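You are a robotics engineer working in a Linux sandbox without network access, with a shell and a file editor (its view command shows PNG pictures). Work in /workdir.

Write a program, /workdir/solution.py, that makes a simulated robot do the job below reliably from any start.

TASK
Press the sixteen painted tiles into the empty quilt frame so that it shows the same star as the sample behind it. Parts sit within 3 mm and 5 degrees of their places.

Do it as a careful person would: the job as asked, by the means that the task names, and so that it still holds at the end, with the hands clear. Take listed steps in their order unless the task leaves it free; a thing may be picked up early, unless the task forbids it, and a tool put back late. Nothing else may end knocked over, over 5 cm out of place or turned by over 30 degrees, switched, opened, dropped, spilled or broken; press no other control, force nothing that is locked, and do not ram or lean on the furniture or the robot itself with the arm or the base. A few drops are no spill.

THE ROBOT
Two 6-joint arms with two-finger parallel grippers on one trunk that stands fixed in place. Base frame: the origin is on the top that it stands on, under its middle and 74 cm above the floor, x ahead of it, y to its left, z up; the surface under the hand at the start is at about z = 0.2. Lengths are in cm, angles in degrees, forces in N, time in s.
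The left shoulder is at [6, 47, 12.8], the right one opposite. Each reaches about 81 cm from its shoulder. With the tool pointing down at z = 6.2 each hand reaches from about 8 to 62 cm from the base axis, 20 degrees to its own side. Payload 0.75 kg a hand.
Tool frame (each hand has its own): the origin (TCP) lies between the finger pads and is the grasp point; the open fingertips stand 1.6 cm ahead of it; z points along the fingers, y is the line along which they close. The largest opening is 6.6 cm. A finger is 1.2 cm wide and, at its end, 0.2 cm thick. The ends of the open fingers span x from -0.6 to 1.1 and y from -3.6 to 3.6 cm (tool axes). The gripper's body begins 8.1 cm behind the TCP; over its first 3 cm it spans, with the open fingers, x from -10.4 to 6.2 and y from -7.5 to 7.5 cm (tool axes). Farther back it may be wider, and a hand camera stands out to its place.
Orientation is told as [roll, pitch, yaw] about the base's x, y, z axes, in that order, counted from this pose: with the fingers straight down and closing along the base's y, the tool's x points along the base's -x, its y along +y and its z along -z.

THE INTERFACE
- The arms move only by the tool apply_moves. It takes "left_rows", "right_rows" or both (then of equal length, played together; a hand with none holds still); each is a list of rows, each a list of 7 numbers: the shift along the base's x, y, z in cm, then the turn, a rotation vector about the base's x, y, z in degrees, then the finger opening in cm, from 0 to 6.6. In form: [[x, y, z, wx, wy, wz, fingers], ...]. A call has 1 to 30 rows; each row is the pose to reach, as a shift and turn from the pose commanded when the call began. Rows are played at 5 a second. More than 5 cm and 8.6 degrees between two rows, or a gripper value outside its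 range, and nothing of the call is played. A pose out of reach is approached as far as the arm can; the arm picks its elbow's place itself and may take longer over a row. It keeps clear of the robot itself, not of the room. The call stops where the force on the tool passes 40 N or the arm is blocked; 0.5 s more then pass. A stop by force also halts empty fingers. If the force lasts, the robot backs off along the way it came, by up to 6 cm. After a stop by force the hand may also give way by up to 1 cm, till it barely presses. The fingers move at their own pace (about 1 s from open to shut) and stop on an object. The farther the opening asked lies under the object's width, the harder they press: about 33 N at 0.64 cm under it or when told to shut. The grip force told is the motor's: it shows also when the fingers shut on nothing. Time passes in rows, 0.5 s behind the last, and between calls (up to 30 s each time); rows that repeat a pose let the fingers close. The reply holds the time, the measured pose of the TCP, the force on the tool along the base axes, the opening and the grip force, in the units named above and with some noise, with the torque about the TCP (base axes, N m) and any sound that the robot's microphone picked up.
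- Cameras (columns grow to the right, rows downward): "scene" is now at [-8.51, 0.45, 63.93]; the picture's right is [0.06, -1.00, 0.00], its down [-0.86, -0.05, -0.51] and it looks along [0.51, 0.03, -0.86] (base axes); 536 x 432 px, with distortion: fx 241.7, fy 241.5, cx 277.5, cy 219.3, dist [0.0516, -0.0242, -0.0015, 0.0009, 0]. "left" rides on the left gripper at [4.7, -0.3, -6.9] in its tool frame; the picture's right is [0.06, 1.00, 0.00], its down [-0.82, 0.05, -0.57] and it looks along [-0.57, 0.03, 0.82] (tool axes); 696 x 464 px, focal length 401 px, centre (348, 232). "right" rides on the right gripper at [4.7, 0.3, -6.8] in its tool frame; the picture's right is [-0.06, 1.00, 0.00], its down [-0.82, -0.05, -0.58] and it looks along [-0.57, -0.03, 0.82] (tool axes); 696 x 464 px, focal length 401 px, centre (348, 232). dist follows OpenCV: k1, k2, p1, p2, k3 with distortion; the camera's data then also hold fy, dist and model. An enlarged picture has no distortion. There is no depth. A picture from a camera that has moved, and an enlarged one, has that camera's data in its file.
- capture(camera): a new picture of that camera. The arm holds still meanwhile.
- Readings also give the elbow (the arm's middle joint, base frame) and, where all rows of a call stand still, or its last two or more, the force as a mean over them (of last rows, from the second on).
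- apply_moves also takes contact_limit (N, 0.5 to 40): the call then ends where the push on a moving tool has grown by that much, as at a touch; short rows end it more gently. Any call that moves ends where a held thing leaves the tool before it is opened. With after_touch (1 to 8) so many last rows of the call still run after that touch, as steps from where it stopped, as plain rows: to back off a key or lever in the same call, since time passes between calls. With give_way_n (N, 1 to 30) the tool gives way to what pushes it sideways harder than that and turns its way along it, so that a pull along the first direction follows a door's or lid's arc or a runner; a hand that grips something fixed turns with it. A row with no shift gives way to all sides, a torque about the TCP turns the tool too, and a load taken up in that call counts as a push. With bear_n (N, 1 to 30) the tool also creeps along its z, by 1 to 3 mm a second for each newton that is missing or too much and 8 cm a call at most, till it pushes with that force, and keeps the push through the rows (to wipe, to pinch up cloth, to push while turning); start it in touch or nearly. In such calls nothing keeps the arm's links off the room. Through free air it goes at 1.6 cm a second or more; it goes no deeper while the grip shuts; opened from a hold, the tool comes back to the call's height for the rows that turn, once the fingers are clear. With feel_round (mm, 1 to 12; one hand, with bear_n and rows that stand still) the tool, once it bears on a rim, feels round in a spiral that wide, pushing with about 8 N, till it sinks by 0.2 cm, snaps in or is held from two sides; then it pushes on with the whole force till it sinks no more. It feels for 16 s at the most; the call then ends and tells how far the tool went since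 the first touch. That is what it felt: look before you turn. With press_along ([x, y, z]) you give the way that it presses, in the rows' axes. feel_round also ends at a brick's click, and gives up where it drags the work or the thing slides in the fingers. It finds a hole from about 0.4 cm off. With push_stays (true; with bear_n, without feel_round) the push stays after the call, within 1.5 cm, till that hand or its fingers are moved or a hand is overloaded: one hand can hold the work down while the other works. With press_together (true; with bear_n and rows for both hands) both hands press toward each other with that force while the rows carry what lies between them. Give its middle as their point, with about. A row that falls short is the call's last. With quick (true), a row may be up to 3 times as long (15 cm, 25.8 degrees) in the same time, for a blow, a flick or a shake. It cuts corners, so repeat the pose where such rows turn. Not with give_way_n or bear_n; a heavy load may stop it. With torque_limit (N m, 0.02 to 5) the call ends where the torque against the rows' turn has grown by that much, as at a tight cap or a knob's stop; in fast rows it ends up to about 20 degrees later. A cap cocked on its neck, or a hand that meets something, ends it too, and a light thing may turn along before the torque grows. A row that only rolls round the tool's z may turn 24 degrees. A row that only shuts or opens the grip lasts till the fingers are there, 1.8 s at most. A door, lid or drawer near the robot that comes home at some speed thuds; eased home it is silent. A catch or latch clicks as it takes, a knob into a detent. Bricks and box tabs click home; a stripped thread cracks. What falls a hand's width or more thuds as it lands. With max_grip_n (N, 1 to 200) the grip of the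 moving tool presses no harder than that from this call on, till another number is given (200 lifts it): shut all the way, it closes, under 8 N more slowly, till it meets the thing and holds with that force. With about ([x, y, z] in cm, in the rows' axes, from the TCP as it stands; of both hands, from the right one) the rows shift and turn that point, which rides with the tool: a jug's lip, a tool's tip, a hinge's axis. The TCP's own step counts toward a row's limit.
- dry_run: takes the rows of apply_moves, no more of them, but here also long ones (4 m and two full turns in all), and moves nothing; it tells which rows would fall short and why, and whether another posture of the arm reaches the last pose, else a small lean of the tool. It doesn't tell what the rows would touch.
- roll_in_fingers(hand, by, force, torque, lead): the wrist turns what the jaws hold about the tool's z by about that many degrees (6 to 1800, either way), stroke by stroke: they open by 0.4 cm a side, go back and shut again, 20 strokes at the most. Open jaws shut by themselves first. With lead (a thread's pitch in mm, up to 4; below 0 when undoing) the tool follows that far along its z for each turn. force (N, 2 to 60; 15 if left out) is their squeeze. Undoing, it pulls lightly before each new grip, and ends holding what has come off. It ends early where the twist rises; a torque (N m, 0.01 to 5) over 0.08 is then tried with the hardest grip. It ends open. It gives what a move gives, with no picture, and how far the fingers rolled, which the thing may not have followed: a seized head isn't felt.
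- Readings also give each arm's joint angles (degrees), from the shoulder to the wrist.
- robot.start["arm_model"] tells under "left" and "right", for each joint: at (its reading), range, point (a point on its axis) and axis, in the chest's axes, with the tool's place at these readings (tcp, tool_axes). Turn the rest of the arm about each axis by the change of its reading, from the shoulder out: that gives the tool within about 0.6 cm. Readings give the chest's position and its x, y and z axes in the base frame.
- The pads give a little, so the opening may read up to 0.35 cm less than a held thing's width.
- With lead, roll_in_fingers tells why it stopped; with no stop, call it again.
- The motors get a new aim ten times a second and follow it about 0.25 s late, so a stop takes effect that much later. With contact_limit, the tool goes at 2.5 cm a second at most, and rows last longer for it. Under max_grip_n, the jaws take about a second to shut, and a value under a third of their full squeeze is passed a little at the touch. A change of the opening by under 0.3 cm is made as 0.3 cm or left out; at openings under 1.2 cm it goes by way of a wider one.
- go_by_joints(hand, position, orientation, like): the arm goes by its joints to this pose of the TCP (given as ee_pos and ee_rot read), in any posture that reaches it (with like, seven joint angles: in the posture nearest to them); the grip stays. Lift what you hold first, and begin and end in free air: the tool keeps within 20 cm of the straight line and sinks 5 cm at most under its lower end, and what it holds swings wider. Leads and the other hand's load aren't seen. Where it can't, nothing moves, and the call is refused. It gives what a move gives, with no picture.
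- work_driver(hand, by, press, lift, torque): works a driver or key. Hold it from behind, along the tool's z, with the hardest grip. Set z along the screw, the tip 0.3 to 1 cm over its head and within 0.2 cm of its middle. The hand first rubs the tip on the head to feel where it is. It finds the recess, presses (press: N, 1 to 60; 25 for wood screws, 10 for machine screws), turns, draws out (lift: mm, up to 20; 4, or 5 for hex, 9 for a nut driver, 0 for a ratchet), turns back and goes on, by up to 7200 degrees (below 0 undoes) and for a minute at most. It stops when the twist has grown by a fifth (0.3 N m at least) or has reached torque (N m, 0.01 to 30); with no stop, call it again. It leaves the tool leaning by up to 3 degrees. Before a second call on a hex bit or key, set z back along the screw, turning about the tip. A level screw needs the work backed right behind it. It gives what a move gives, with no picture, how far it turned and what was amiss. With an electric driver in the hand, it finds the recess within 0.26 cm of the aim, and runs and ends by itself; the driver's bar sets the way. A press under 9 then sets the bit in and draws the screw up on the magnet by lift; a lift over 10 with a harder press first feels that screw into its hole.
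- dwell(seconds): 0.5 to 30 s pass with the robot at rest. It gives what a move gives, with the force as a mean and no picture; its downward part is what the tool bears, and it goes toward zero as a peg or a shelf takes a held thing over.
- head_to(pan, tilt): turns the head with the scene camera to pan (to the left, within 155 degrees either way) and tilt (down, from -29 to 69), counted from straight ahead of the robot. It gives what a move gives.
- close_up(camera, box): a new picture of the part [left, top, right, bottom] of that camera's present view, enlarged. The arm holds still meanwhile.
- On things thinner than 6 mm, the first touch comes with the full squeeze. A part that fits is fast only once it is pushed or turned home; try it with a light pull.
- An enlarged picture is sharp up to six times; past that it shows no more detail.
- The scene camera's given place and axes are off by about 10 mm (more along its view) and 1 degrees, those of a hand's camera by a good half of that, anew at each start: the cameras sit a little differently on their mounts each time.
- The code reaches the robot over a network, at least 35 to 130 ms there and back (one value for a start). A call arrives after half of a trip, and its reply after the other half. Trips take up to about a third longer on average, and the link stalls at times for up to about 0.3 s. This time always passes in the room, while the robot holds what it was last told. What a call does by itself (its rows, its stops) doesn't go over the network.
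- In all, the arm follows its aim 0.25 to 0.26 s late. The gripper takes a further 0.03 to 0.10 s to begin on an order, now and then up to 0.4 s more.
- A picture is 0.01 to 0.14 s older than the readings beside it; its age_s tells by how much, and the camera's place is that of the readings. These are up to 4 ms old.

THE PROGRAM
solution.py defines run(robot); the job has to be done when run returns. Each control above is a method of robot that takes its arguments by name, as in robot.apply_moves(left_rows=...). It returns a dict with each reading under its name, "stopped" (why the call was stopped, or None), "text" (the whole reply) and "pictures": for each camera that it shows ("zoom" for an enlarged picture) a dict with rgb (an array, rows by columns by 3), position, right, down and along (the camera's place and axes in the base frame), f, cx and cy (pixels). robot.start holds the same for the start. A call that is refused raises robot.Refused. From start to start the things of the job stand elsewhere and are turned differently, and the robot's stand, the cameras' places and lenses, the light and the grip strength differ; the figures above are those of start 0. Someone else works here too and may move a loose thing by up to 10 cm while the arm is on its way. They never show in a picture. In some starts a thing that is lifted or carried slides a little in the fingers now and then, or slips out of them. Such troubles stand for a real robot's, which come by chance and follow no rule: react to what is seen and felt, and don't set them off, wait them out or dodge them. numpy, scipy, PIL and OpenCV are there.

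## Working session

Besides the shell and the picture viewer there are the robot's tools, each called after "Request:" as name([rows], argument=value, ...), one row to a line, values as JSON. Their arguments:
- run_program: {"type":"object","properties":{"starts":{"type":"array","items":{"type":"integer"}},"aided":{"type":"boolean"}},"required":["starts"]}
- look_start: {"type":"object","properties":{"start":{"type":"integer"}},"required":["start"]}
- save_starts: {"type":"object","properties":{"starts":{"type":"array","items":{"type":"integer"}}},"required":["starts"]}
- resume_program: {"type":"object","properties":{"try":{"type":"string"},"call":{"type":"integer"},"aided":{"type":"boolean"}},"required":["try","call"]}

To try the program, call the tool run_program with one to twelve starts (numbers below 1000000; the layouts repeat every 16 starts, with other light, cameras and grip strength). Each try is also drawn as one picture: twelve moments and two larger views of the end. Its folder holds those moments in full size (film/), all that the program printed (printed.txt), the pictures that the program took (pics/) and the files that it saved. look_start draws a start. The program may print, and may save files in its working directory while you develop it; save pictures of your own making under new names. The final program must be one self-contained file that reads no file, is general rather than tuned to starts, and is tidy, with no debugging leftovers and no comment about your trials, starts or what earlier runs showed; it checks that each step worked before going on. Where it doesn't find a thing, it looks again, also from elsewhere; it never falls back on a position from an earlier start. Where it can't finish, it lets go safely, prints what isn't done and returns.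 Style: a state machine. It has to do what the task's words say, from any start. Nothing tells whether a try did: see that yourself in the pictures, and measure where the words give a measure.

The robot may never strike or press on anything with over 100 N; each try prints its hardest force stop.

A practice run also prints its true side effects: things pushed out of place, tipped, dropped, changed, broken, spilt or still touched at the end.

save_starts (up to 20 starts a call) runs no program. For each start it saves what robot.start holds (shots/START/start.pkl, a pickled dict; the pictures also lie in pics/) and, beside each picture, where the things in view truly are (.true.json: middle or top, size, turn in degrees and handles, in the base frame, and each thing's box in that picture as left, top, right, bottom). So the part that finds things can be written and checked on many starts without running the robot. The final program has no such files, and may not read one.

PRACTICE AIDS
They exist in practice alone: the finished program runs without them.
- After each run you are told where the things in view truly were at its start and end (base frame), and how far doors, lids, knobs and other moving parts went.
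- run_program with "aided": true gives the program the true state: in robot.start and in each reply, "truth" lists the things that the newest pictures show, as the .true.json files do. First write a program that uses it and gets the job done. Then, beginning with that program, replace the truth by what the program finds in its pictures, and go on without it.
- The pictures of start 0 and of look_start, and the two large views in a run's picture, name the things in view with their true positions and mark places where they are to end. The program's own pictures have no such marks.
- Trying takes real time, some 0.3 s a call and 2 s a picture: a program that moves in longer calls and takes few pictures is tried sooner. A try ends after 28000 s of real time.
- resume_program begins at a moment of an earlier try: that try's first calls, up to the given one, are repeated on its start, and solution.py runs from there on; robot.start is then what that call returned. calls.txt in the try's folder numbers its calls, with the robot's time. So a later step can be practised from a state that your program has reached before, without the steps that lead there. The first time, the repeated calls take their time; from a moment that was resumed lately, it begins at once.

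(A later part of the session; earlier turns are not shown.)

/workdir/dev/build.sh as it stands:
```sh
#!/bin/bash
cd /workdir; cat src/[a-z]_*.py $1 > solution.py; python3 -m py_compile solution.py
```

```bash
cd /workdir; cat src/e_arm.py src/f_table.py
```

```text
# ---------------------------------------------------------------- the arms

OPEN, SHUT = 6.6, 0.0
TOOL_ON_WRIST = np.array([[0.0, 0, 1], [0, 1, 0], [-1, 0, 0]])
WAIST, SHOULDER, ELBOW, TWIST, BEND, ROLL = range(6)
LOWEST = np.array([-165, -150, 22, -110, 12, -165]) * DEG
HIGHEST = np.array([165, -14, 156, 110, 118, 165]) * DEG


def within_limits(q, slack=0.0):
    return bool((q > LOWEST - slack).all() and (q < HIGHEST + slack).all())


class Interrupted(Exception):
    """A move ended early: the hand met something or lost what it held."""


class Linkage:
    """An arm's nominal kinematics: waist, shoulder, elbow and a wrist of twist, bend and roll."""

    def __init__(self, model, chest):
        points = np.array(model["point"], float)
        self.shoulder = points[1] + chest
        self.upper = np.linalg.norm(points[3] - points[1])
        self.fore = np.linalg.norm(points[5] - points[3])
        self.hand = np.linalg.norm(model["tcp"] - points[5])

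    def forward(self, q):
        upper = rot_z(q[WAIST]) @ rot_y(q[SHOULDER])
        fore = upper @ rot_y(q[ELBOW])
        tool = fore @ rot_x(q[TWIST]) @ rot_y(q[BEND]) @ rot_x(q[ROLL]) @ TOOL_ON_WRIST
        return rigid(tool, self.shoulder + upper[:, 0] * self.upper + fore[:, 0] * self.fore + tool[:, 2] * self.hand)

    def rows_between(self, start, goal, length, angle):
        """How many steps of at most this length and angle lie between two postures."""
        return max(np.divide(apart(self.forward(start), self.forward(goal)), (length, angle)))

    def load(self, q):
        """The shoulder's load, as a share of that with the arm held out level."""
        return (2 * self.upper * np.cos(q[SHOULDER]) + self.fore * np.cos(q[SHOULDER] + q[ELBOW])) \
            / (2 * self.upper + self.fore)

    def solve(self, pose):
        """The joint angles for a pose; out of reach, those of the stretched arm."""
        wrist = pose[:3, 3] - pose[:3, 2] * self.hand - self.shoulder
        waist = np.arctan2(wrist[1], wrist[0])
        cosine = (wrist @ wrist - self.upper ** 2 - self.fore ** 2) / (2 * self.upper * self.fore)
        elbow = np.arccos(np.clip(cosine, -1, 1))
        shoulder = -np.arctan2(wrist[2], np.hypot(*wrist[:2])) \
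            - np.arctan2(self.fore * np.sin(elbow), self.upper + self.fore * np.cos(elbow))
        rest = (rot_z(waist) @ rot_y(shoulder + elbow)).T @ pose[:3, :3] @ TOOL_ON_WRIST.T
        return np.array([waist, shoulder, elbow, np.arctan2(rest[1, 0], -rest[2, 0]),
                         np.arccos(np.clip(rest[0, 0], -1, 1)), np.arctan2(rest[0, 1], rest[0, 2])])


class Calibration:
    """Where the hand truly is for given motor angles: joint, base and tool offsets in a Kalman filter."""

    PRIOR = np.r_[np.array([1.5, 1.5, 1.5, 3, 3, 3]) * DEG, np.array([0.3, 0.3, 1.5]) * DEG, 2, 2, 0.5,
                  spread_of(0.6 * DEG, 0.2)]
    DRIFT = np.r_[np.full(6, 0.015 * DEG), np.zeros(12)]
    FLOOR = spread_of(0.07 * DEG, 0.02)

    def __init__(self, linkage):
        self.linkage = linkage
        self.covariance = np.diag(self.PRIOR ** 2)
        self.set(np.zeros(18))

    def set(self, state):
        self.state, self.base, self.tool = state, from_vector(state[6:12]), from_vector(state[12:])

    def pose(self, q):
        return self.base @ self.linkage.forward(q + self.state[:6]) @ self.tool

    def joints(self, pose):
        return self.linkage.solve(inverse(self.base) @ pose @ inverse(self.tool)) - self.state[:6]

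    def learn(self, q, thing, seen, covariance):
        """Take in that a thing of known pose was seen at a pose in the tool's axes."""
        def miss(state):
            self.set(state)
            return to_vector(inverse(thing) @ self.pose(q) @ seen)

        start, state = self.state, self.state
        prior, noise = self.covariance + np.diag(self.DRIFT ** 2), covariance + np.diag(self.FLOOR ** 2)
        for _ in range(3):
            base = miss(state)
            jacobian = np.array([(miss(state + step) - base) / 1e-4 for step in np.eye(18) * 1e-4]).T
            gain = prior @ jacobian.T @ np.linalg.inv(jacobian @ prior @ jacobian.T + noise)
            state = start - gain @ (base + jacobian @ (start - state))
        self.covariance = (np.eye(18) - gain @ jacobian) @ prior
        self.set(state)


class Arm:
    """One arm with its hand and camera.

    Each joint trails its command by up to a friction band. The arm keeps track of where in that
    band each command stands (its play) and leads the joints by it, so that they arrive."""

    def __init__(self, robot, name):
        self.robot, self.name = robot, name
        self.side = 1 if name == "left" else -1
        self.linkage = Linkage(robot.start["arm_model"][name], np.array(robot.start["chest position"], float))
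        self.model = Calibration(self.linkage)
        self.friction = np.array([0.33, 0.9, 0.4, 0.12, 0.1, 0.3]) * DEG
        self.opening = OPEN
        self.tool_in_camera = None
        self.take_readings(robot.start)
        self.aim, self.play = self.q, np.zeros(6)

    def take_readings(self, reply):
        turn = Rotation.from_euler("xyz", reply[self.name + "_ee_rot"], degrees=True).as_matrix()
        self.reading = rigid(turn @ TOOL_DOWN, reply[self.name + "_ee_pos"])
        self.q = self.linkage.solve(self.reading)
        self.width = reply[self.name + "_grip_width"]

    @property
    def pose(self):
        return self.model.pose(self.q)

    @property
    def holding(self):
        return self.opening == SHUT and self.width > 1

    def band(self, q):
        return self.friction * np.r_[1, max(self.linkage.load(q), 0.25), 1, 1, 1, 1]

    def row(self, origin, pose):
        turn = Rotation.from_matrix(pose[:3, :3] @ origin[:3, :3].T).as_rotvec(degrees=True)
        return [float(value) for value in (*(pose[:3, 3] - origin[:3, 3]), *turn, self.opening)]

    def can_reach(self, pose):
        """Ask the robot whether the arm can go on to a pose nearby without meeting its own body."""
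        row = self.row(self.linkage.forward(self.aim + self.play), self.linkage.forward(self.model.joints(pose)))
        return "fall short" not in self.robot.dry_run(**{self.name + "_rows": [row]})["text"]

    def send(self, commands, opening=None):
        """Play joint commands as rows."""
        self.opening = self.opening if opening is None else opening
        before = self.aim + self.play
        origin, poses = self.linkage.forward(before), []
        for command in commands:
            count = 1 + int(self.linkage.rows_between(before, command, 4.0, 7 * DEG))
            poses += [self.linkage.forward(q) for q in np.linspace(before, command, count + 1)[1:]]
            before = command
        while poses:
            rows = []
            for pose in poses[:30]:
                rows.append(self.row(origin, pose))
                if np.linalg.norm(rows[-1][3:6]) > 165:
                    break
            reply = self.robot.apply_moves(**{self.name + "_rows": rows})
            self.take_readings(reply)
            if reply["stopped"]:
                self.aim, self.play = self.q, np.zeros(6)
                raise Interrupted(reply["stopped"])
            origin, poses = poses[len(rows) - 1], poses[len(rows):]

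    def follow(self, path, opening=None, touching=False):
        """Take the joints through a list of angles, each joint led by its friction band.

        When touching, the aim stays beyond where the hand has got to, so that it keeps pushing."""
        commands, play, before = [], self.play, self.aim
        for q in path:
            lead = np.where(np.abs(q - before) > 1e-5, np.sign(q - before) * self.band(q), play)
            if not commands and np.abs(lead - play).max() > 0.3 * DEG:
                commands.append(before + play + 0.85 * (lead - play))
            commands.append(q + lead)
            before, play = q, lead
        start = self.q
        self.send(commands + commands[-1:], opening)
        if touching:
            self.aim, self.play = path[-1], play
        else:
            slid = np.abs(self.q - start) > 0.4 * DEG
            rest = np.clip(commands[-1] - self.q, -self.band(self.q), self.band(self.q))
            self.aim, self.play = self.q, np.where(slid, (rest + 2 * play) / 3, rest)

    def glide(self, pose, pace=0.8, opening=None, touching=False):
        """A short move to a pose, easing in at about pace cm a row."""
        goal = self.model.joints(pose)
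        if not within_limits(goal, 8 * DEG) or np.abs(goal - self.aim).max() > 60 * DEG:
            raise Interrupted("the pose is out of reach")
        count = 1 + int(self.linkage.rows_between(self.aim, goal, pace, 3 * DEG))
        shares = 1 - (1 - np.arange(1, count + 1) / count) ** 1.5
        self.follow([self.aim + (goal - self.aim) * share for share in shares], opening, touching)

    def settle(self, pose, tolerance, pace=0.8):
        """Glide to a pose, and again while the readings miss it. Tells whether it got there."""
        for _ in range(3):
            self.glide(pose, pace)
            distance, angle = apart(self.pose, pose)
            if distance < tolerance and angle < 1.5 * DEG:
                return True
        return distance < 2 * tolerance

    def rise(self, height):
        """Go straight up; where that is beyond reach, draw in toward the shoulder as well."""
        inward = unit((self.linkage.shoulder - self.pose[:3, 3]) * (1, 1, 0))
        poses = (rigid(place=height * UP + back * inward) @ self.pose for back in np.arange(0, 6, 0.5))
        self.glide(next((pose for pose in poses if self.model.joints(pose)[ELBOW] > 20 * DEG), self.pose))

    def relax(self):
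        """Take back the push, so that the hand stays where it is when the fingers open."""
        command = self.aim + self.play
        q = self.q
        self.send([command + (q - command) * share for share in (0.5, 0.85, 1, 1)])
        self.aim, self.play = self.q, q - self.q

    def set_fingers(self, opening):
        self.send([self.aim + self.play], opening)

    def measure_friction(self):
        """Find each joint's band from the motion that is lost on turning back."""
        swing = np.array([1.2 * self.side, -1.8, 1.5, 1.2, 1.2, 1.5]) * DEG
        middle, lags = self.aim + self.play, []
        for sign in (1, -1, 1, -1, 1, -1):
            command, goal = self.aim + self.play, middle + sign * swing
            self.send([command + (goal - command) * share for share in (0.4, 0.7, 0.9, 1, 1)])
            self.aim, self.play = self.q, goal - self.q
            lags.append(self.play * np.sign(sign * swing))
        self.friction *= np.clip(np.mean(lags, axis=0), 0.06 * DEG, 1.3 * DEG) / self.band(self.q)
        self.play = -np.sign(swing) * self.band(self.q)

    def look(self):
        return View(self.robot.capture(camera=self.name)["pictures"][self.name])

    @property
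    def camera(self):
        return self.pose @ inverse(self.tool_in_camera)

    def fingers(self):
        return finger_bodies(self.tool_in_camera, self.width)


# ---------------------------------------------------------------- the table, and what to move where

GRIP_DEPTH = 1.0
APPROACH_OPENING, RELEASE_OPENING = 5.8, 5.5
HOVER = 5.0
RELAY_EFFORT = 9.0
LEANS = np.array([0, -10, 10, -19, 19, -27, 27]) * DEG
TIP = np.array([(TIP_FAR + TIP_NEAR) / 2, 0, TIP_Z])
HAND_POINTS = np.r_[box_points((-10.4, -7.5, -11.1), (6.2, 7.5, -8.1), (6, 5, 2)),
                    box_points((-6, -5, -21), (6, 5, -14), (3, 3, 2)),
                    box_points((3, -2.5, -9), (8, 2.5, -5), (2, 2, 2))]
FINGER_POINTS = np.concatenate([finger_section(side, APPROACH_OPENING, back)
                                for side in (-1, 1) for back in (0, 0.5, 1, 1.6, 2.4, 3.2)])


def grasp_pose(side, lean):
    """The tool's pose in a tile's axes for a grip on two opposite sides, leaning along them."""
    turn = rot_z(side * 90 * DEG) @ rot_y(lean) @ TOOL_DOWN
    return rigid(turn, (0.5 * abs(np.sin(lean)) - GRIP_DEPTH) * UP - turn @ TIP)


GRASPS = [grasp_pose(side, lean) for side in range(4) for lean in LEANS]
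LEAN_EFFORTS = np.tile((LEANS / (16 * DEG)) ** 2, 4)


def count_alike(pose, others, angle):
    return sum(np.linalg.norm((other - pose)[:3, 3]) < 2 and apart(pose, other)[1] < angle for other in others)


@dataclass
class Job:
    """One tile's move to a pocket, or to a free spot on the table if cell is None."""
    tile: Tile
    arm: Arm
    grasp: np.ndarray
    target: np.ndarray
    cell: tuple = None


class Table:
    """What is known of the frame, the sample and the tiles, and how the hands can get at them."""

    def __init__(self):
        self.frame = self.board = self.pattern = None
        self.loose, self.filled = [], set()
        self.setbacks, self.blocked = [], []

    def seat(self, cell):
        """The pose of the tile that belongs in a pocket, when it is home."""
        return self.frame @ rigid(rot_z(self.pattern[cell][1]), cell_centre(cell) + (THICK - DEPTH) * UP)

    def seated_poses(self):
        """The filled pockets' tiles, in the frame's axes."""
        return [inverse(self.frame) @ self.seat(cell) for cell in self.filled]

    def open_cells(self):
        return [cell for cell in CELLS if cell not in self.filled]

    def pocket_under(self, tile):
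        """The pocket that a tile sits in with the sample's colour and turn, pressed home or not."""
        for cell in CELLS:
            off = inverse(self.seat(cell)) @ tile.pose
            if tile.colour == self.pattern[cell][0] and np.abs(off[:2, 3]).max() < 0.22 and off[2, 3] < 0.45 \
                    and abs(heading(off)) < 3.5 * DEG and slope(off) < 7 * DEG:
                return cell
        return None

    def over_frame(self, place, margin=0.0):
        return np.abs(apply(inverse(self.frame), place)[:2]).max() < FRAME_SIDE / 2 + margin

    def on_sample(self, eye, place):
        """Whether the sight line from an eye to a place meets the sample's tiles."""
        eye, place = apply(inverse(self.board), [eye, place])
        return np.abs((eye + (place - eye) * eye[2] / (eye[2] - place[2]))[:2]).max() < 2 * PITCH

    def clear_height(self, without=None):
        """A height at which a carried tile or the fingertips pass over everything."""
        tops = [apply(tile.pose, tile_corners())[:, 2].max() for tile in self.loose if tile is not without]
        return max(tops + [FRAME_TOP + THICK - DEPTH]) + 2.0

    def hand_gap(self, arm, pose):
        """How near the hand's body comes to the head's post, the arm's base, the sample or the work."""
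        points = apply(pose, HAND_POINTS)
        gaps = [np.hypot(*points[:, :2].T).min() - 4.5, points[:, 2].min() - 3.5,
                np.hypot(*(points - arm.linkage.shoulder)[:, :2].T).min() - 7.5]
        if self.board is not None:
            gaps.append(box_gap(apply(inverse(self.board), points), (-16, -14.5, -25), (21, 14.5, 0)))
        return min(gaps)

    def finger_gap(self, pose, without):
        """How near the open fingers come to the table, the frame or any tile but one."""
        points, half = apply(pose, FINGER_POINTS), FRAME_SIDE / 2
        poses = [tile.pose for tile in self.loose if tile is not without] + [self.seat(cell) for cell in self.filled]
        gaps = [box_gap(apply(inverse(other), points), (-TILE / 2, -TILE / 2, -THICK), (TILE / 2, TILE / 2, 0))
                for other in poses if np.linalg.norm(other[:3, 3] - pose[:3, 3]) < 10]
        rim = box_gap(apply(inverse(self.frame), points), (-half, -half, -5), (half, half, 0))
        return min(gaps + [rim + 0.35 * self.over_frame(pose[:3, 3], -1), points[:, 2].min()])

    def effort(self, arm, pose, without=None):
        """How awkward it is to grip or let go with the tool at a pose; infinite where it can't be done."""
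        q = arm.model.joints(shift(z=HOVER) @ pose)
        if not within_limits(q, -5 * DEG) or not within_limits(arm.model.joints(pose), -5 * DEG):
            return np.inf
        hand, fingers = self.hand_gap(arm, pose), self.finger_gap(pose, without)
        if hand < 0.5 or fingers < 0.05 or count_alike(pose, self.blocked, 6 * DEG):
            return np.inf
        outside = np.abs(apply(pose, HAND_POINTS)[:, :2]).max(0) - (56, 52)
        failures = sum(count_alike(pose, self.setbacks, angle * DEG) for angle in (6, 25))
        return (max(0, 48 - q[ELBOW] / DEG) / 13) ** 2 + max(0, abs(q[ROLL]) / DEG - 140) / 20 \
            + max(0, 3 - hand) ** 2 / 2 + (max(0, 0.6 - fingers) / 0.22) ** 2 \
            + 0.2 * outside.clip(0).sum() + 3 * failures

    def efforts(self, arms, pose, without=None):
        """The effort for each arm and grasp of a tile at a pose."""
        return np.array([[self.effort(arm, pose @ grasp, without) for grasp in GRASPS] for arm in arms]) \
            + LEAN_EFFORTS / 2

    def is_free(self, place, without, room):
        return all(np.linalg.norm((tile.place - place)[:2]) > room for tile in self.loose if tile is not without)

    def covers(self, cell, without):
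        """Whether a loose tile, other than the given one, lies in the way of a pocket."""
        return any(self.over_frame(tile.place, 1.5) and np.linalg.norm((tile.place - self.seat(cell)[:3, 3])[:2]) < 7
                   for tile in self.loose if tile is not without)

    def free_spots(self, without):
        """Bare places on the table round the frame, the nearest to the robot's middle line first."""
        places = [place for place in box_points((13, -33, THICK), (40, 33, THICK), (10, 23, 1))
                  if not self.over_frame(place, 5) and self.is_free(place, without, 8)]
        return sorted(places, key=lambda place: abs(place[1]) + 0.4 * place[0])

    def matching(self, arms):
        """The best pairing of open pockets and loose tiles, as (cell, tile, efforts to pick, efforts to put)."""
        cells, pairs = self.open_cells(), {}
        puts = {cell: self.efforts(arms, self.seat(cell)) for cell in cells}
        costs = np.full((len(cells), len(self.loose)), 1000.0)
        for j, tile in enumerate(self.loose):
            pick = self.efforts(arms, tile.pose, tile)
            for i, cell in enumerate(cells):
                if tile.colour == self.pattern[cell][0]:
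                    put = self.efforts(arms, self.seat(cell), tile) if self.over_frame(tile.place, 3) else puts[cell]
                    pairs[i, j] = (cell, tile, pick, put)
                    costs[i, j] = min((pick + put).min(), RELAY_EFFORT) + 5 * (1 - tile.support) \
                        - 20 * (self.pocket_under(tile) == cell)
        return [pairs[pair] for pair in zip(*linear_sum_assignment(costs)) if pair in pairs]

    def next_job(self, arms, last_arm):
        """The easiest move of a tile to its pocket or, where none can go there directly, toward it."""
        switch = np.array([[2.0 * (arm is not last_arm)] for arm in arms])
        direct, relayed = [], []
        for cell, tile, pick, put in self.matching(arms):
            total = pick + put + (np.inf if self.covers(cell, tile) else 0)
            a, g = np.unravel_index(total.argmin(), total.shape)
            job = Job(tile, arms[a], GRASPS[g], self.seat(cell), cell)
            if total[a, g] < RELAY_EFFORT:
                direct.append((total[a, g] + switch[a, 0] - 10 * self.over_frame(tile.place), job))
            else:
                relayed.append((total[a, g], job, pick))
        if direct:
            return min(direct, key=lambda option: option[0])[1]
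        for total, job, pick in sorted(relayed, key=lambda option: option[2].min()):
            effort, relay = self.relay(arms, job, pick)
            if effort + 2 < total:
                return relay
            if np.isfinite(total):
                return job
        return None

    def relay(self, arms, job, pick):
        """The easiest move to a spot on the table from which the tile can go on to its pocket."""
        put = self.efforts(arms, job.target, job.tile)
        best = (np.inf, None)
        for count, place in enumerate(self.free_spots(job.tile)):
            for turn in np.arange(3) * 30 * DEG:
                efforts = self.efforts(arms, rigid(rot_z(turn), place), job.tile)
                for quarter in range(4):
                    there = np.roll(efforts, -quarter * len(LEANS), axis=1)
                    total = pick + there + (there + put).min()
                    a, g = np.unravel_index(total.argmin(), total.shape)
                    if total[a, g] < best[0]:
                        spot = rigid(rot_z(turn + quarter * 90 * DEG), place)
                        best = (total[a, g], Job(job.tile, arms[a], GRASPS[g], spot))
            if best[0] < count / 6:
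                break
        return best

    def route(self, arm, goal):
        """The joint angles along a clear way to a pose: straight, or turning the hand in the open."""
        routes = []
        for detour in (0, 0.5, 1):
            poses = sweep(arm, goal, detour)
            path = np.array([arm.model.joints(pose) for pose in poses])
            beyond = np.maximum(LOWEST - path, path - HIGHEST).clip(0).max() / DEG
            jump = np.abs(np.diff(np.r_[[arm.q], path], axis=0)).max() > 45 * DEG
            gaps = [self.hand_gap(arm, pose) for pose in [arm.pose] + poses]
            tight = max(0, min(2.5, gaps[0], gaps[-1]) - 0.2 - min(gaps))
            routes.append((beyond + 100 * jump + 3 * tight + 0.1 * detour, list(path)))
        return min(routes, key=lambda route: route[0])[1]


def sweep(arm, goal, detour):
    """Tool poses from the present one to a goal, turning the way that the roll joint allows.

    The way bends toward the open space beside the frame by the share detour, and turns there."""
    start = arm.pose

    def bearing(place):
        return np.arctan2(*(place - arm.linkage.shoulder)[1::-1])

    change = arm.model.joints(goal) - arm.q
    turn, by_joints = goal[:3, :3] @ start[:3, :3].T, change[WAIST] - change[ROLL]
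    yaw = by_joints + wrap(np.arctan2(turn[1, 0] - turn[0, 1], turn[0, 0] + turn[1, 1]) - by_joints)
    lean = Rotation.from_matrix(start[:3, :3].T @ rot_z(-yaw) @ goal[:3, :3]).as_rotvec()
    first, last = start[:3, 3], goal[:3, 3]
    roll = yaw - bearing(last) + bearing(first)
    knots = [np.r_[place + share * ((28, 22 * arm.side, place[2]) - place), turned]
             for place, share, turned in ((first, 0, 0), (first, detour, 0), (last, detour, 1), (last, 0, 1))]
    poses = []
    for one, other in zip(knots, knots[1:]):
        angle = (other[3] - one[3]) * np.hypot(roll, np.linalg.norm(lean))
        angle = np.hypot(angle, bearing(other[:3]) - bearing(one[:3]))
        rows = max(np.linalg.norm(other[:3] - one[:3]) / 2.5, angle / (5 * DEG))
        for share in np.linspace(0, 1, int(rows) + 3)[1:] if rows > 0.01 else ():
            *place, turned = one + (other - one) * (1 - (1 - share) ** 1.3)
            swing = rot_z(bearing(np.array(place)) - bearing(first) + turned * roll)
            poses.append(rigid(swing @ start[:3, :3] @ Rotation.from_rotvec(turned * lean).as_matrix(), place))
    return poses or [goal]
```

```bash
cd /workdir; cat src/z_run.py
```

```text
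# ---------------------------------------------------------------- the state machine

HEAD_POSES = [(0, 55), (0, 62), (12, 50), (-12, 50)]
PARKING = [(25, 47, 25), (30, 50, 34)]
TILT = 6.5 * DEG
DIP = TILE * np.sin(TILT)
MOST_STEPS, MOST_SURVEYS, MOST_RECOVERIES = 700, 30, 20


class State(Enum):
    SURVEY = auto()
    CALIBRATE = auto()
    PLAN = auto()
    APPROACH = auto()
    GRIP = auto()
    CARRY = auto()
    INSERT = auto()
    SET_DOWN = auto()
    RELEASE = auto()
    PRESS = auto()
    RECOVER = auto()
    FINISH = auto()
    DONE = auto()


class Quilter:
    """The job as a state machine: each state has a method of its name, which returns the next state."""

    def __init__(self, robot):
        self.robot = robot
        self.arms = [Arm(robot, "left"), Arm(robot, "right")]
        self.table = Table()
        self.uncalibrated = list(self.arms)
        self.mount = np.eye(4)
        self.job = self.held = None
        self.tries = self.surveys = self.idle_surveys = self.recoveries = 0
        self.fresh = False
        self.presses, self.doubts = Counter(), Counter()

    def run(self):
        state = State.SURVEY
        for step in itertools.count():
            if state is State.DONE:
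                return
            if step == MOST_STEPS:
                state = State.FINISH
            try:
                state = getattr(self, state.name.lower())()
            except (Interrupted, self.robot.Refused):
                self.recoveries += 1
                state = State.RECOVER if self.recoveries < MOST_RECOVERIES and step < MOST_STEPS else State.FINISH

    # ------------------------------------------------------------ moving

    def travel(self, arm, pose, opening=None):
        arm.follow(self.table.route(arm, pose), opening)

    def lift_clear(self, arm):
        """Raise the fingertips, or the tile between them, above everything on the table."""
        carried = arm is self.arm and self.held is not None
        lowest = apply(arm.pose @ self.held, tile_corners())[:, 2].min() if carried else apply(arm.pose, TIP)[2]
        height = self.table.clear_height(self.job.tile if carried else None) - lowest
        if height > 0.5:
            arm.rise(height)

    def park(self, arm, choice=0):
        pose = rigid(TOOL_DOWN, np.multiply(PARKING[choice % len(PARKING)], (1, arm.side, 1)))
        if apart(arm.pose, pose)[0] > 4:
            self.lift_clear(arm)
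            self.travel(arm, pose, OPEN)

    def take_over(self, arm):
        """Let one arm work, with the other out of its way."""
        for other in self.arms:
            if other is not arm:
                self.park(other)
        self.arm = arm
        self.lift_clear(arm)

    def above(self, target):
        """The pose at which the held tile is carried over a target."""
        height = self.table.clear_height(self.job.tile) + THICK - target[2, 3]
        return shift(z=height) @ target @ inverse(self.held)

    # ------------------------------------------------------------ looking

    def enlarge(self, view, low, high):
        """An enlarged scene picture of a box in the base frame."""
        pixels = view.project(apply(inverse(view.pose), box_points(low, high, (2, 2, 2))))
        box = np.clip([pixels.min(0), pixels.max(0)], 0, view.rgb.shape[1::-1])
        return View(self.robot.close_up(camera="scene", box=[int(v) for v in box.ravel()])["pictures"]["zoom"])

    def place_scene_camera(self, view):
        """Find the frame, or correct the scene camera's place by it. Tells whether the frame is known."""
        table = self.table
        camera = view.pose @ self.mount
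        guess = search_frame(view, camera) if table.frame is None else table.frame
        if guess is not None:
            fit = fit_frame(view, inverse(camera) @ guess, spread_of(1.5 * DEG, 1.5), 1.0, CELLS,
                            tiles=table.seated_poses())
            if fit.support > 0.65 and fit.count > 100:
                if table.frame is None:
                    seen = camera @ fit.pose
                    table.frame = rigid(rot_z(heading(seen)), (*seen[:2, 3], FRAME_TOP))
                self.mount = inverse(view.pose) @ table.frame @ inverse(fit.pose)
        return table.frame is not None

    def sort_tiles(self, tiles, eye):
        """Sort the tiles that the scene camera saw into those that are home and the loose ones."""
        table = self.table

        def at_height(tile, height):
            place = eye + (tile.place - eye) * (eye[2] - height) / (eye[2] - tile.place[2])
            return Tile(tile.colour, rigid(tile.pose[:3, :3], place), tile.support)

        table.loose, confirmed = [], set()
        for tile in tiles:
            seated = at_height(tile, FRAME_TOP + THICK - DEPTH)
            cell = table.pocket_under(seated)
            if cell in table.filled:
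                confirmed.add(cell)
            elif cell is not None:
                table.loose.append(seated)
            elif table.over_frame(seated.place, 1):
                table.loose.append(at_height(tile, FRAME_TOP + THICK))
            else:
                table.loose.append(tile)
        for cell in table.filled - confirmed:
            place = table.seat(cell)[:3, 3]
            covered = [tile for tile in table.loose if 1 < np.linalg.norm((tile.place - place)[:2]) < 6.5]
            if not covered:
                table.loose = [tile for tile in table.loose if np.linalg.norm((tile.place - place)[:2]) > 1]
                self.doubts[cell] += 1
                if self.doubts[cell] == 1:
                    table.filled.remove(cell)
                    table.loose.append(Tile(table.pattern[cell][0], table.seat(cell)))

    def sight_frame(self, view, guesses=(np.zeros(3),), reach=0.6, bodies=()):
        """Correct the arm's model by the frame in its camera's picture. Tells whether the frame showed."""
        arm, table = self.arm, self.table
        bodies = arm.fingers() + list(bodies) + [
            apply(inverse(arm.camera) @ tile.pose, tile_corners()) for tile in table.loose
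            if self.held is None or tile is not self.job.tile]
        fit = max((fit_frame(view, inverse(arm.camera) @ table.frame @ rigid(place=guess),
                             spread_of(3 * reach * DEG, 1.5 * reach), reach, CELLS, bodies, table.seated_poses())
                   for guess in guesses), key=lambda fit: fit.count * fit.support)
        if fit.support < 0.6 or fit.count < 40:
            return False
        arm.model.learn(arm.q, table.frame, inverse(arm.tool_in_camera) @ fit.pose, fit.covariance)
        return True

    def sight_tile(self, view):
        """Update the job's tile and its neighbours from a hand's picture. Tells whether it is there."""
        arm, table, tile = self.arm, self.table, self.job.tile
        seen = [other for other in find_near_tiles(view, arm.camera, view.mask(arm.fingers(), 3), tile)
                if 0.5 < other.place[2] < 6.5 and not table.on_sample(arm.camera[:3, 3], other.place)]
        found = False
        for other in seen:
            if slope(other.pose) < 5 * DEG and other.place[2] < THICK + 0.6:
                other.pose = rigid(rot_z(heading(other.pose)), other.place)
            known = min(table.loose, key=lambda known: np.linalg.norm(known.place - other.place))
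            if known.colour == other.colour and np.linalg.norm((known.place - other.place)[:2]) < 2.5:
                if known is tile or np.linalg.norm(other.place - tile.place) < 10:
                    known.pose = other.pose
                found |= known is tile
            elif not table.over_frame(other.place) and other.support > 0.7:
                table.loose.append(other)
        return found

    def sight_held(self, view):
        """Measure how the tile sits in the fingers. Tells whether it showed."""
        arm = self.arm
        hidden, guess = view.mask(arm.fingers()), arm.tool_in_camera @ self.held
        fit = fit_tile(view, guess, spread_of(5 * DEG, 0.5), 0.5, self.job.tile.colour, hidden)
        for lean, ahead in itertools.product((0, -15, 15, -30, 30), (0, -0.8, 0.8)):
            if fit.support > 0.7:
                break
            slid = rigid(rot_y(lean * DEG), TIP + (ahead, 0, 0)) @ rigid(place=-TIP) @ self.held
            other = fit_tile(view, arm.tool_in_camera @ slid, spread_of(10 * DEG, 0.8), 0.7,
                             self.job.tile.colour, hidden)
            fit = max(fit, other, key=lambda fit: fit.support)
        if fit.support > 0.5:
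            self.held = inverse(arm.tool_in_camera) @ fit.pose
        return fit.support > 0.5

    def viewpoints(self, arm):
        """Poses from which a hand's camera sees the frame from different sides."""
        centre = self.table.frame[:3, 3]
        outward = unit((centre - arm.linkage.shoulder) * (1, 1, 0))
        for turn, height in ((0, 15), (-65, 11), (65, 11), (-30, 13), (30, 13), (0, 10)):
            yaw = rot_z(np.arctan2(outward[1], outward[0]) + turn * DEG)
            place = centre - 0.7 * height * yaw[:, 0] + height * UP
            poses = (rigid(yaw @ TOOL_DOWN, place - back * outward) for back in range(0, 30, 2))
            pose = next((pose for pose in poses if self.table.hand_gap(arm, pose) > 6
                         and arm.model.joints(pose)[ELBOW] > 45 * DEG), None)
            if pose is not None:
                yield pose

    # ------------------------------------------------------------ the states

    def survey(self):
        """With the arms aside, find the frame, read the sample and map the tiles."""
        table = self.table
        if self.surveys >= MOST_SURVEYS or self.idle_surveys > len(HEAD_POSES):
            return State.FINISH
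        for arm in self.arms:
            self.park(arm, self.idle_surveys)
        pan, tilt = HEAD_POSES[self.idle_surveys % len(HEAD_POSES)]
        self.surveys += 1
        self.idle_surveys += 1
        self.robot.head_to(pan=pan, tilt=tilt)
        whole = View(self.robot.capture(camera="scene")["pictures"]["scene"])
        views = [self.enlarge(whole, (8, -28, 0), (62, 28, 0))]
        if not self.place_scene_camera(views[0]):
            return State.SURVEY
        camera = views[0].pose @ self.mount
        if table.pattern is None:
            x, y = table.frame[:2, 3]
            sample = read_sample(self.enlarge(whole, (x + 15, y - 30, 0), (x + 40, y + 30, 30)), camera, table.frame)
            if sample is None:
                return State.SURVEY
            table.pattern, table.board = sample
        views += [self.enlarge(whole, (2, 8 * side, 0), (62, 60 * side, 0)) for side in (1, -1)]
        tiles = distinct([tile for view in views for tile in find_tiles(view, camera)])
        self.sort_tiles([tile for tile in tiles if not table.on_sample(camera[:3, 3], tile.place)], camera[:3, 3])
        self.fresh = True
        return State.CALIBRATE if self.uncalibrated else State.PLAN

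    def calibrate(self):
        """Learn an arm's friction, where its fingers are in its camera, and where that camera truly is."""
        arm = self.uncalibrated[0]
        self.take_over(arm)
        sightings = 0
        for index, pose in enumerate(self.viewpoints(arm)):
            self.travel(arm, pose, OPEN)
            if index == 1:
                arm.measure_friction()
            view = arm.look()
            if arm.tool_in_camera is None:
                fit = fit_fingers(view, inverse(view.pose) @ arm.reading, arm.width)
                if fit.support < 0.5:
                    continue
                arm.tool_in_camera = fit.pose
            guesses = box_points((-2.4, -2.4, 0), (2.4, 2.4, 0), (3, 3, 1)) if not sightings else np.zeros((1, 3))
            sightings += self.sight_frame(view, guesses, 1.2)
            if sightings == 3:
                break
        if sightings < 2:
            return State.SURVEY
        self.uncalibrated.remove(arm)
        return State.CALIBRATE if self.uncalibrated else State.PLAN

    def plan(self):
        """Choose the next move; when none is left, look once more before ending."""
        table = self.table
        self.job = table.next_job(self.arms, self.arm) if table.open_cells() and table.loose else None
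        if self.job is not None:
            self.fresh, self.tries = False, 0
            return State.APPROACH
        return State.FINISH if self.fresh and not table.open_cells() else State.SURVEY

    def approach(self):
        """Go above the tile and make sure that it is there and that the fingers have room."""
        job, table = self.job, self.table
        self.take_over(job.arm)
        height = max(HOVER, table.clear_height() - apply(job.tile.pose @ job.grasp, TIP)[2])
        self.travel(job.arm, shift(z=height) @ job.tile.pose @ job.grasp, APPROACH_OPENING)
        view = job.arm.look()
        if table.over_frame(job.tile.place):
            self.sight_frame(view)
        if not self.sight_tile(view):
            table.setbacks.append(job.tile.pose @ job.grasp)
            return State.SURVEY
        if job.cell is not None and table.pocket_under(job.tile) == job.cell and self.presses[job.cell] < 3:
            return State.PRESS
        pose = job.tile.pose @ job.grasp
        if not job.arm.can_reach(pose):
            table.blocked.append(pose)
        return State.GRIP if np.isfinite(table.effort(job.arm, pose, job.tile)) else State.PLAN

    def grip(self):
        """Look again from just above the tile, go down round it and shut the fingers."""
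        job, arm, table = self.job, self.arm, self.table
        pose = job.tile.pose @ job.grasp
        self.travel(arm, shift(z=arm.pose[2, 3] - pose[2, 3]) @ pose)
        arm.glide(shift(z=2.2) @ pose)
        if not self.sight_tile(arm.look()) or apart(pose, job.tile.pose @ job.grasp)[0] > 1:
            table.setbacks.append(pose)
            return State.SURVEY
        pose = job.tile.pose @ job.grasp
        arm.settle(shift(z=1.5) @ pose, 0.25)
        if arm.settle(pose, 0.2, pace=0.4):
            self.held = inverse(arm.pose) @ job.tile.pose
            arm.set_fingers(SHUT)
            if abs(arm.width - TILE) < 0.4:
                return State.CARRY
            self.held = None
            arm.set_fingers(APPROACH_OPENING)
        table.setbacks.append(pose)
        return State.SURVEY

    def carry(self):
        """Take the tile above its target and measure both, the tile in the fingers and the frame."""
        job, arm, table = self.job, self.arm, self.table
        self.lift_clear(arm)
        self.travel(arm, self.above(job.target))
        view = arm.look()
        if not arm.holding:
            return State.RECOVER
        shown = self.sight_held(view)
        if job.cell is None:
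            return State.SET_DOWN
        self.sight_frame(view, bodies=[apply(arm.tool_in_camera @ self.held, tile_corners())])
        self.tries += 1
        too_deep = apply(inverse(self.held), TIP)[2] < -1.5
        if self.tries <= 5 and not too_deep and self.entry_corners():
            return State.INSERT if shown else State.CARRY
        table.setbacks.append(job.target @ job.grasp)
        return self.divert()

    def divert(self):
        """Make a free spot the held tile's target, so that it can be gripped anew."""
        job, arm, table = self.job, self.arm, self.table
        spots = [rigid(rot_z(turn), place) for place in table.free_spots(job.tile) for turn in np.arange(8) * 45 * DEG]
        job.cell, job.target = None, min(spots, key=lambda spot: 0.1 * apart(spot, job.target)[0]
                                         + table.effort(arm, spot @ inverse(self.held), job.tile))
        return State.CARRY

    def tilted(self, corner, push, height, tilt):
        """The tool's pose with the tile tilted to one corner, which is pushed outward and at a height over the rim."""
        turn = Rotation.from_rotvec(np.cross(UP, corner) * tilt).as_matrix()
        point = corner * TILE / 2
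        bottom = rigid(turn, point + push * corner + height * UP - turn @ point)
        return self.rim() @ bottom @ shift(z=THICK) @ inverse(self.held)

    def rim(self):
        return self.job.target @ shift(z=DEPTH - THICK)

    def underside(self):
        """The pose of the held tile's underside in the axes of the pocket's rim."""
        return inverse(self.rim()) @ self.arm.pose @ self.held @ shift(z=-THICK)

    def entry_corners(self):
        """The corners with which the tile can go in first, those that bend the elbow most at the front."""
        arm, options = self.arm, []
        for corner in box_points((-1, -1, 0), (1, 1, 0), (2, 2, 1)):
            poses = [self.tilted(corner, 0, 0, tilt) for tilt in (TILT, 0)]
            if all(within_limits(arm.model.joints(pose)) and self.table.hand_gap(arm, pose) > 0 for pose in poses):
                options.append((arm.model.joints(poses[0])[ELBOW], corner))
        return [corner for _, corner in sorted(options, key=lambda option: -option[0])]

    def insert(self):
        """Dip one corner into the pocket, slide it against both walls, then level the tile and push it down."""
        arm = self.arm
        corners = self.entry_corners()[:2]
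        corner = corners[(self.tries - 1) // 2 % len(corners)]

        def low_corner():
            """How far the low corner is from each wall, and its height over the rim."""
            point = apply(self.underside(), corner * TILE / 2)
            return (TILE / 2 - point * corner) * np.abs(corner), point[2]

        arm.settle(self.tilted(corner, -0.4, 0.5, TILT), 0.25)
        depth = DIP
        for _ in range(3):
            arm.glide(self.tilted(corner, -0.4, -depth, TILT), 0.25, touching=True)
            if low_corner()[1] < -0.35:
                break
            depth += 0.25
        push = 0.25 * np.abs(corner)
        for _ in range(3):
            depth += 0.15
            arm.glide(self.tilted(corner, push, -depth, TILT), 0.15, touching=True)
            short, height = low_corner()
            if short.max() < 0.15 or height > -0.15:
                break
            push += np.where(short > 0.15, short + 0.1, 0)
        if short.max() < 0.25 and short.min() > -0.25 and height < -0.15:
            arm.follow([arm.model.joints(self.tilted(corner, push, -depth - 0.7 * share, TILT * (1 - share)))
                        for share in np.linspace(0, 1, 9)[1:]], touching=True)
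            arm.glide(self.tilted(corner, 0, -depth - 0.9, 0), 0.15, touching=True)
            place = self.underside()[:3, 3]
            if place[2] < -0.3 and np.abs(place[:2]).max() < 0.25:
                return State.RELEASE
        arm.relax()
        arm.glide(shift(z=1.2) @ arm.pose, 0.25)
        return State.CARRY

    def set_down(self):
        """Lower the tile till it rests on the table."""
        pose = self.job.target @ inverse(self.held)
        self.arm.settle(shift(z=1) @ pose, 0.4)
        for depth in (0.3, 0.7, 1.1):
            self.arm.glide(shift(z=-depth) @ pose, 0.3, touching=True)
            if self.arm.pose[2, 3] > pose[2, 3] - depth + 0.25 and self.arm.pose[2, 3] < pose[2, 3] + 0.25:
                break
        return State.RELEASE

    def release(self):
        """Let go, rise and see how the tile lies."""
        job, arm = self.job, self.arm
        arm.relax()
        job.tile.pose, self.held = job.target, None
        arm.set_fingers(RELEASE_OPENING)
        arm.rise(4.0)
        view = arm.look()
        if job.cell is not None:
            self.sight_frame(view)
        if not self.sight_tile(view):
            return State.SURVEY
        return State.PRESS if job.cell is not None and self.table.pocket_under(job.tile) == job.cell else State.PLAN

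    def press(self):
        """Press the tile home with the shut fingertips and feel how high its face stands."""
        job, arm, table = self.job, self.arm, self.table
        self.presses[job.cell] += 1
        touch = job.target @ shift(z=GRIP_DEPTH) @ job.grasp
        self.travel(arm, shift(z=2.5) @ touch, SHUT)
        arm.glide(shift(z=0.6) @ touch)
        arm.glide(shift(z=-1.4) @ touch, 0.3, touching=True)
        height = arm.pose[2, 3] - touch[2, 3]
        arm.relax()
        arm.rise(3.0)
        if abs(height) < 0.3:
            table.filled.add(job.cell)
            table.loose.remove(job.tile)
            self.idle_surveys = 0
        return State.PLAN

    def recover(self):
        """After a stop: go on with a tile that is still held, or else look at everything again."""
        arm = self.arm
        self.fresh = False
        if self.held is not None and arm.holding:
            self.tries += 1
            return State.CARRY
        if self.held is None and self.job is not None:
            self.table.setbacks.append(self.job.tile.pose @ self.job.grasp)
        self.held = None
        arm.rise(max(0.5, 9 - arm.pose[2, 3]))
        return State.SURVEY

    def finish(self):
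        """Put down what is still held, clear the hands away and say what is left undone."""
        try:
            if self.held is not None and self.arm.holding:
                self.divert()
                self.lift_clear(self.arm)
                self.travel(self.arm, self.above(self.job.target))
                self.set_down()
                self.arm.relax()
                self.arm.set_fingers(RELEASE_OPENING)
            self.held = None
            for arm in self.arms:
                self.park(arm)
        except (Interrupted, self.robot.Refused) as trouble:
            print(f"The hands could not be cleared away: {trouble}")
        if self.table.pattern is None:
            print("Not done: the frame or the sample could not be made out.")
        elif self.table.open_cells():
            names = ", ".join(f"row {row + 1} column {column + 1}" for row, column in self.table.open_cells())
            print(f"Not done: no tile is home in {names} (counted from the far left).")
        else:
            print("All sixteen tiles are home and match the sample.")
        return State.DONE


def run(robot):
    Quilter(robot).run()
```

```bash
cd /workdir; cat dev/trace.py dev/drops.py dev/lib.py dev/sum.sh dev/t3.py dev/pics.py; dev/build.sh; tail -3 solution.py; ls runs; nproc
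```

```text
import time as _time
np.set_printoptions(precision=2,suppress=True,linewidth=200)
_F=open('trace.txt','w',buffering=1); _U=spread_of(DEG,1); _S={'t':0,'n':0,'p':0}
def _log(*a): print(*a,file=_F)
def _hook(r,n,k): return getattr(r,n)(**k)
class _Spy:
    def __init__(s,r): s.r=r; s.start=r.start; s.Refused=r.Refused
    def __getattr__(s,n):
        def f(**k):
            _S['n']+=1
            try: out=_hook(s.r,n,k)
            except s.r.Refused as e: _log('   REFUSED',n,e); raise
            if out.get('time'): _S['t']=out['time']
            if out.get('stopped'): _log('   STOPPED',out['stopped'])
            for l in out.get('text','').split('\n'):
                if n=='apply_moves' and not l.startswith(('stopped in','left_','right_','chest','head','time','right joints','left joints','stops so far')): _log('   TEXT',l[:200])
            if n=='dry_run' and 'short' in out['text']: _log('   DRY',out['text'][:150])
            if n=='apply_moves': _S['last']=out
            return out
        return f
def _wrap(cls,name,after):
    old=getattr(cls,name)
    def new(self,*a,**k):
        r=old(self,*a,**k); after(self,r,*a,**k); return r
    setattr(cls,name,new)
def _state(name):
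    old=getattr(Quilter,name)
    def new(self):
        _log(f'{name.upper()} t={_S["t"]:.0f} call={_S["n"]}'); self._in=name; t=_time.process_time()
        try: r=old(self)
        except Interrupted as e: _log('   INTERRUPTED',e); raise
        T=self.table; j=self.job
        if name=='survey':
            _log('  frame',T.frame is not None and to_vector(T.frame)/_U,'board',T.board is not None and to_vector(T.board)/_U,'filled',len(T.filled),'doubts',dict(self.doubts))
            _log('  loose',len(T.loose),' '.join(f'{x.colour[0]}({x.place[0]:.0f},{x.place[1]:.0f},{x.place[2]:.1f}|{x.support:.1f})' for x in T.loose))
        if name=='calibrate': _log('  friction',self.arm.friction/DEG,'offsets',self.arm.model.state[:6]/DEG)
        if name=='plan' and j: _log(f'  job {j.arm.name} {j.tile.colour} {j.tile.place} -> {j.cell or j.target[:3,3]} lean {180-slope(j.grasp)/DEG:.0f} effort {T.effort(j.arm,j.tile.pose@j.grasp,j.tile):.1f}+{T.effort(j.arm,j.target@j.grasp,j.tile):.1f} cpu {_time.process_time()-t:.1f}')
        if name=='release' and j.cell: _log('  lies',to_vector(inverse(j.target)@j.tile.pose)/_U)
        return r
    setattr(Quilter,name,new)
for _s in State:
    if _s is not State.DONE: _state(_s.name.lower())
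_ff=fit_frame
def fit_frame(view,guess,*a,**k):
    f=_ff(view,guess,*a,**k); _S['ff']=(f.support,f.count,to_vector(inverse(guess)@f.pose)/_U); return f
_wrap(Quilter,'sight_frame',lambda s,r,*a,**k:_log('  frame',r,round(_S['ff'][0],2),*_S['ff'][1:]))
_fn=find_near_tiles
def find_near_tiles(view,camera,hidden,exp):
    r=_fn(view,camera,hidden,exp)
    near=[t for t in r if np.linalg.norm(t.place-exp.place)<3]
    _log('  tiles',len(r),*[f'{t.support:.2f} {to_vector(inverse(exp.pose)@t.pose)/_U} z={t.place[2]:.2f}' for t in near]); return r
_wrap(Quilter,'sight_held',lambda s,r,*a:_log('  held',r,to_vector(s.job.grasp@s.held)/_U,s.arm.width))
_Q=[]
def _moved(arm,r,path,opening=None,touching=False):
    q=_Q[0]
    if q._in=='insert' and q.held is not None: _log('    ',to_vector(q.underside())/_U)
    elif q._in=='press' and touching: _log('     press',round((arm.pose-q.job.target@shift(z=GRIP_DEPTH)@q.job.grasp)[2,3],2),_S['last'][arm.name+'_contact_force'])
    else:
        e=(arm.pose-arm.model.pose(path[-1]))[:3,3]
        if np.linalg.norm(e)>.5: _log('     miss',e,len(path))
_wrap(Arm,'follow',_moved)
import pickle as _pk
_P=open('fits.pkl','wb')
def _dump(kind):
    old=getattr(Quilter,kind)
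    def new(self,view,*a,**k):
        arm=self.arm; T=self.table; j=self.job
        _pk.dump(dict(kind=kind,state=self._in,call=_S['n'],sum=int(view.rgb.astype(np.int64).sum()),arm=arm.name,camera=arm.camera,tic=arm.tool_in_camera,width=arm.width,held=self.held,
            tile=j and (j.tile.colour,j.tile.pose),grasp=j and j.grasp,target=j and j.target,cell=j and j.cell,frame=T.frame,filled=set(T.filled),pattern=T.pattern,loose=[(t.colour,t.pose) for t in T.loose]),_P); _P.flush()
        return old(self,view,*a,**k)
    setattr(Quilter,kind,new)
for _k in ('sight_tile','sight_held','sight_frame'): _dump(_k)
def run(robot):
    _Q.append(Quilter(_Spy(robot))); _Q[0].run()


import random as _rn
MOST_RECOVERIES=MOST_SURVEYS=60
def _hook(r,n,k):
    q=_Q[0]
    if n=='apply_moves' and q._in=='carry' and q.held is not None and q.tries==0 and _S['p']<14:
        key=q.arm.name+'_rows'; rows=k[key]
        if len(rows)>8 and np.linalg.norm(rows[-1][:2])>3 and _rn.random()<.55:
            _S['p']+=1; cut=_rn.randrange(2,len(rows)-2)
            rows=[list(x) for x in rows[:cut+3]]
            for x in rows[cut:]: x[6]=6.0
            r.apply_moves(**{key:rows}); r.apply_moves(**{key:[[0,0,2,0,0,0,6.0]]}); out=r.apply_moves(**{key:[[0,0,0,0,0,0,0.]]})
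            out['stopped']='FORCED left the tool at %s'%out[q.arm.name+'_ee_pos']; return out
    return getattr(r,n)(**k)
import glob,json,pickle,sys,os,time
_src=''.join(open(f).read() for f in sorted(glob.glob('/workdir/src/[a-z]_*.py')))
open('/tmp/_core.py','w').write(_src)
exec(compile(_src,'/tmp/_core.py','exec'))
np.set_printoptions(precision=2,suppress=True,linewidth=200)
def load(d,n):
    j=json.load(open(f'{d}/{n}.json')); j['rgb']=cv2.imread(f'{d}/{n}.png')[:,:,::-1].copy(); return j
def readpose(r,h): return rigid(Rotation.from_euler('xyz',r[h+'_ee_rot'],degrees=True).as_matrix()@TOOL_DOWN,r[h+'_ee_pos'])
def shot(s): return pickle.load(open(f'/workdir/shots/{s}/start.pkl','rb'))
def montage(ims,cols,name='/workdir/dev/a.png',scale=1):
    h=max(i.shape[0] for i in ims); w=max(i.shape[1] for i in ims)
    ims=[cv2.copyMakeBorder(np.clip(i,0,255).astype(np.uint8),0,h-i.shape[0],0,w-i.shape[1],0) for i in ims]
    while len(ims)%cols: ims.append(ims[0]*0)
    m=np.vstack([np.hstack(ims[i:i+cols]) for i in range(0,len(ims),cols)])
    cv2.imwrite(name,cv2.resize(m[:,:,::-1],None,fx=scale,fy=scale,interpolation=cv2.INTER_AREA))
def dots(im,px,col=(255,0,255),r=1):
    for p in px:
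        if abs(p).max()<5000: cv2.circle(im,tuple(int(round(v)) for v in p),r,col,-1)
def records(d):
    cache=f'/tmp/idx_{os.path.basename(d)}.pkl'
    if os.path.exists(cache): idx=pickle.load(open(cache,'rb'))
    else:
        idx={int(cv2.imread(f).astype(np.int64).sum()):os.path.basename(f)[:-4] for f in glob.glob(d+'/pics/*t.png')}; pickle.dump(idx,open(cache,'wb'))
    f=open(d+'/fits.pkl','rb'); out=[]
    while True:
        try: r=pickle.load(f)
        except EOFError: return out
        r['name']=idx.get(r['sum']); r['dir']=d; out.append(r)
def view_of(r): return View(load(r['dir']+'/pics',r['name']))
U=spread_of(DEG,1)
#!/bin/bash
for d in "$@"; do echo "== $d: $(grep -E "^[A-Z]" $d/trace.txt | awk '{print $1}' | sort | uniq -c | awk '{printf "%s:%s ",substr($2,1,5),$1}') slips $(grep -c 'STOPPED.*left the tool' $d/trace.txt)"; grep -E "DRY|STOPPED|REFUSED|INTERR|TEXT|held False" $d/trace.txt | grep -v "left the tool" | cut -c1-170; done
exec(open('/workdir/dev/lib.py').read())
import re
def surveys(d):
    n=sorted((x[:-4] for x in os.listdir(d+'/pics') if x.endswith('png') and ('zoom' in x or 'scene' in x)),key=lambda x:int(x.split('_')[0]))[1:]
    out=[]
    for x in n:
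        if 'scene' in x: out.append([])
        else: out[-1].append(x)
    return out
if __name__=='__main__':
  for d in ('runs/016_start19','runs/016_start17','runs/016_start26'):
    R=records(d); frame=R[-1]['frame']; T=Table(); T.frame=frame; T.pattern=R[-1]['pattern']
    calls=[int(c) for c in re.findall(r'SURVEY t=\d+ call=(\d+)',open(d+'/trace.txt').read())]
    first=None; print(d)
    for k,(names,call) in enumerate(zip(surveys(d),calls)):
        v=View(load(d+'/pics',names[0])); nxt=[r for r in R if r['call']>call]; T.filled=(nxt[0] if nxt else R[-1])['filled']
        if first is None: first=np.eye(4)
        cam=v.pose@first
        fit=fit_frame(v,inverse(cam)@frame,spread_of(1.5*DEG,1.5),1.0,CELLS,tiles=T.seated_poses())
        if k==0: first=inverse(v.pose)@frame@inverse(fit.pose)
        if k%3==0 or k>len(calls)-4: print(' ',names[0],len(T.filled),round(fit.support,2),fit.count,to_vector(inverse(frame)@cam@fit.pose)/U,v.pose[:3,2])
  P=[]
  for d in glob.glob('runs/01[56]*'):
    cells=[r for r in records(d) if r['state']=='release' and r['kind']=='sight_tile']
    for m in re.finditer(r'PRESS t=\d+ call=(\d+)\n(?:.*miss.*\n)*\s+press (\S+) \[.*, (\S+)\]',open(d+'/trace.txt').read()):
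        r=[c for c in cells if c['call']==int(m[1])]
        if r: P.append((np.hypot(r[0]['target'][0,3]-6,abs(r[0]['target'][1,3]-(47 if r[0]['arm']=='left' else -47))),float(m[2]),float(m[3])))
  P=np.array(P)
  for lo in range(30,70,5):
    m=(P[:,0]>=lo)&(P[:,0]<lo+5)
    if m.any(): print(lo,m.sum(),'height',np.percentile(P[m,1],[0,50,100]),'force',np.percentile(P[m,2],[0,50,100]))
exec(open('/workdir/dev/lib.py').read())
d=sys.argv[1]; names=sorted(n for n in os.listdir(d+'/pics') if n.endswith('png'))
if len(sys.argv)<3: print(names); sys.exit()
sel=[names[int(a)] if a.startswith('-') else [n for n in names if n.startswith(a)][0] for a in sys.argv[3:]]
ims=[]
for n in sel:
    im=cv2.imread(d+'/pics/'+n)[:,:,::-1].copy(); cv2.putText(im,n,(5,im.shape[0]-8),0,.6,(255,255,0),2); ims.append(im)
montage(ims,min(3,len(ims)),scale=float(sys.argv[2]))

def run(robot):
    Quilter(robot).run()
002_start1
003_start0
004_start0
006_start1
006_start10
006_start11
006_start15
007_start0
008_start0
009_start0
010_start0
011_start0
012_start0
013_start0
014_start1
014_start2
014_start3
014_start4
015_start10
015_start11
015_start12
015_start13
015_start14
015_start15
015_start5
015_start6
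015_start7
015_start8
015_start9
016_start17
016_start19
016_start24
016_start26
016_start28
016_start30
2
```

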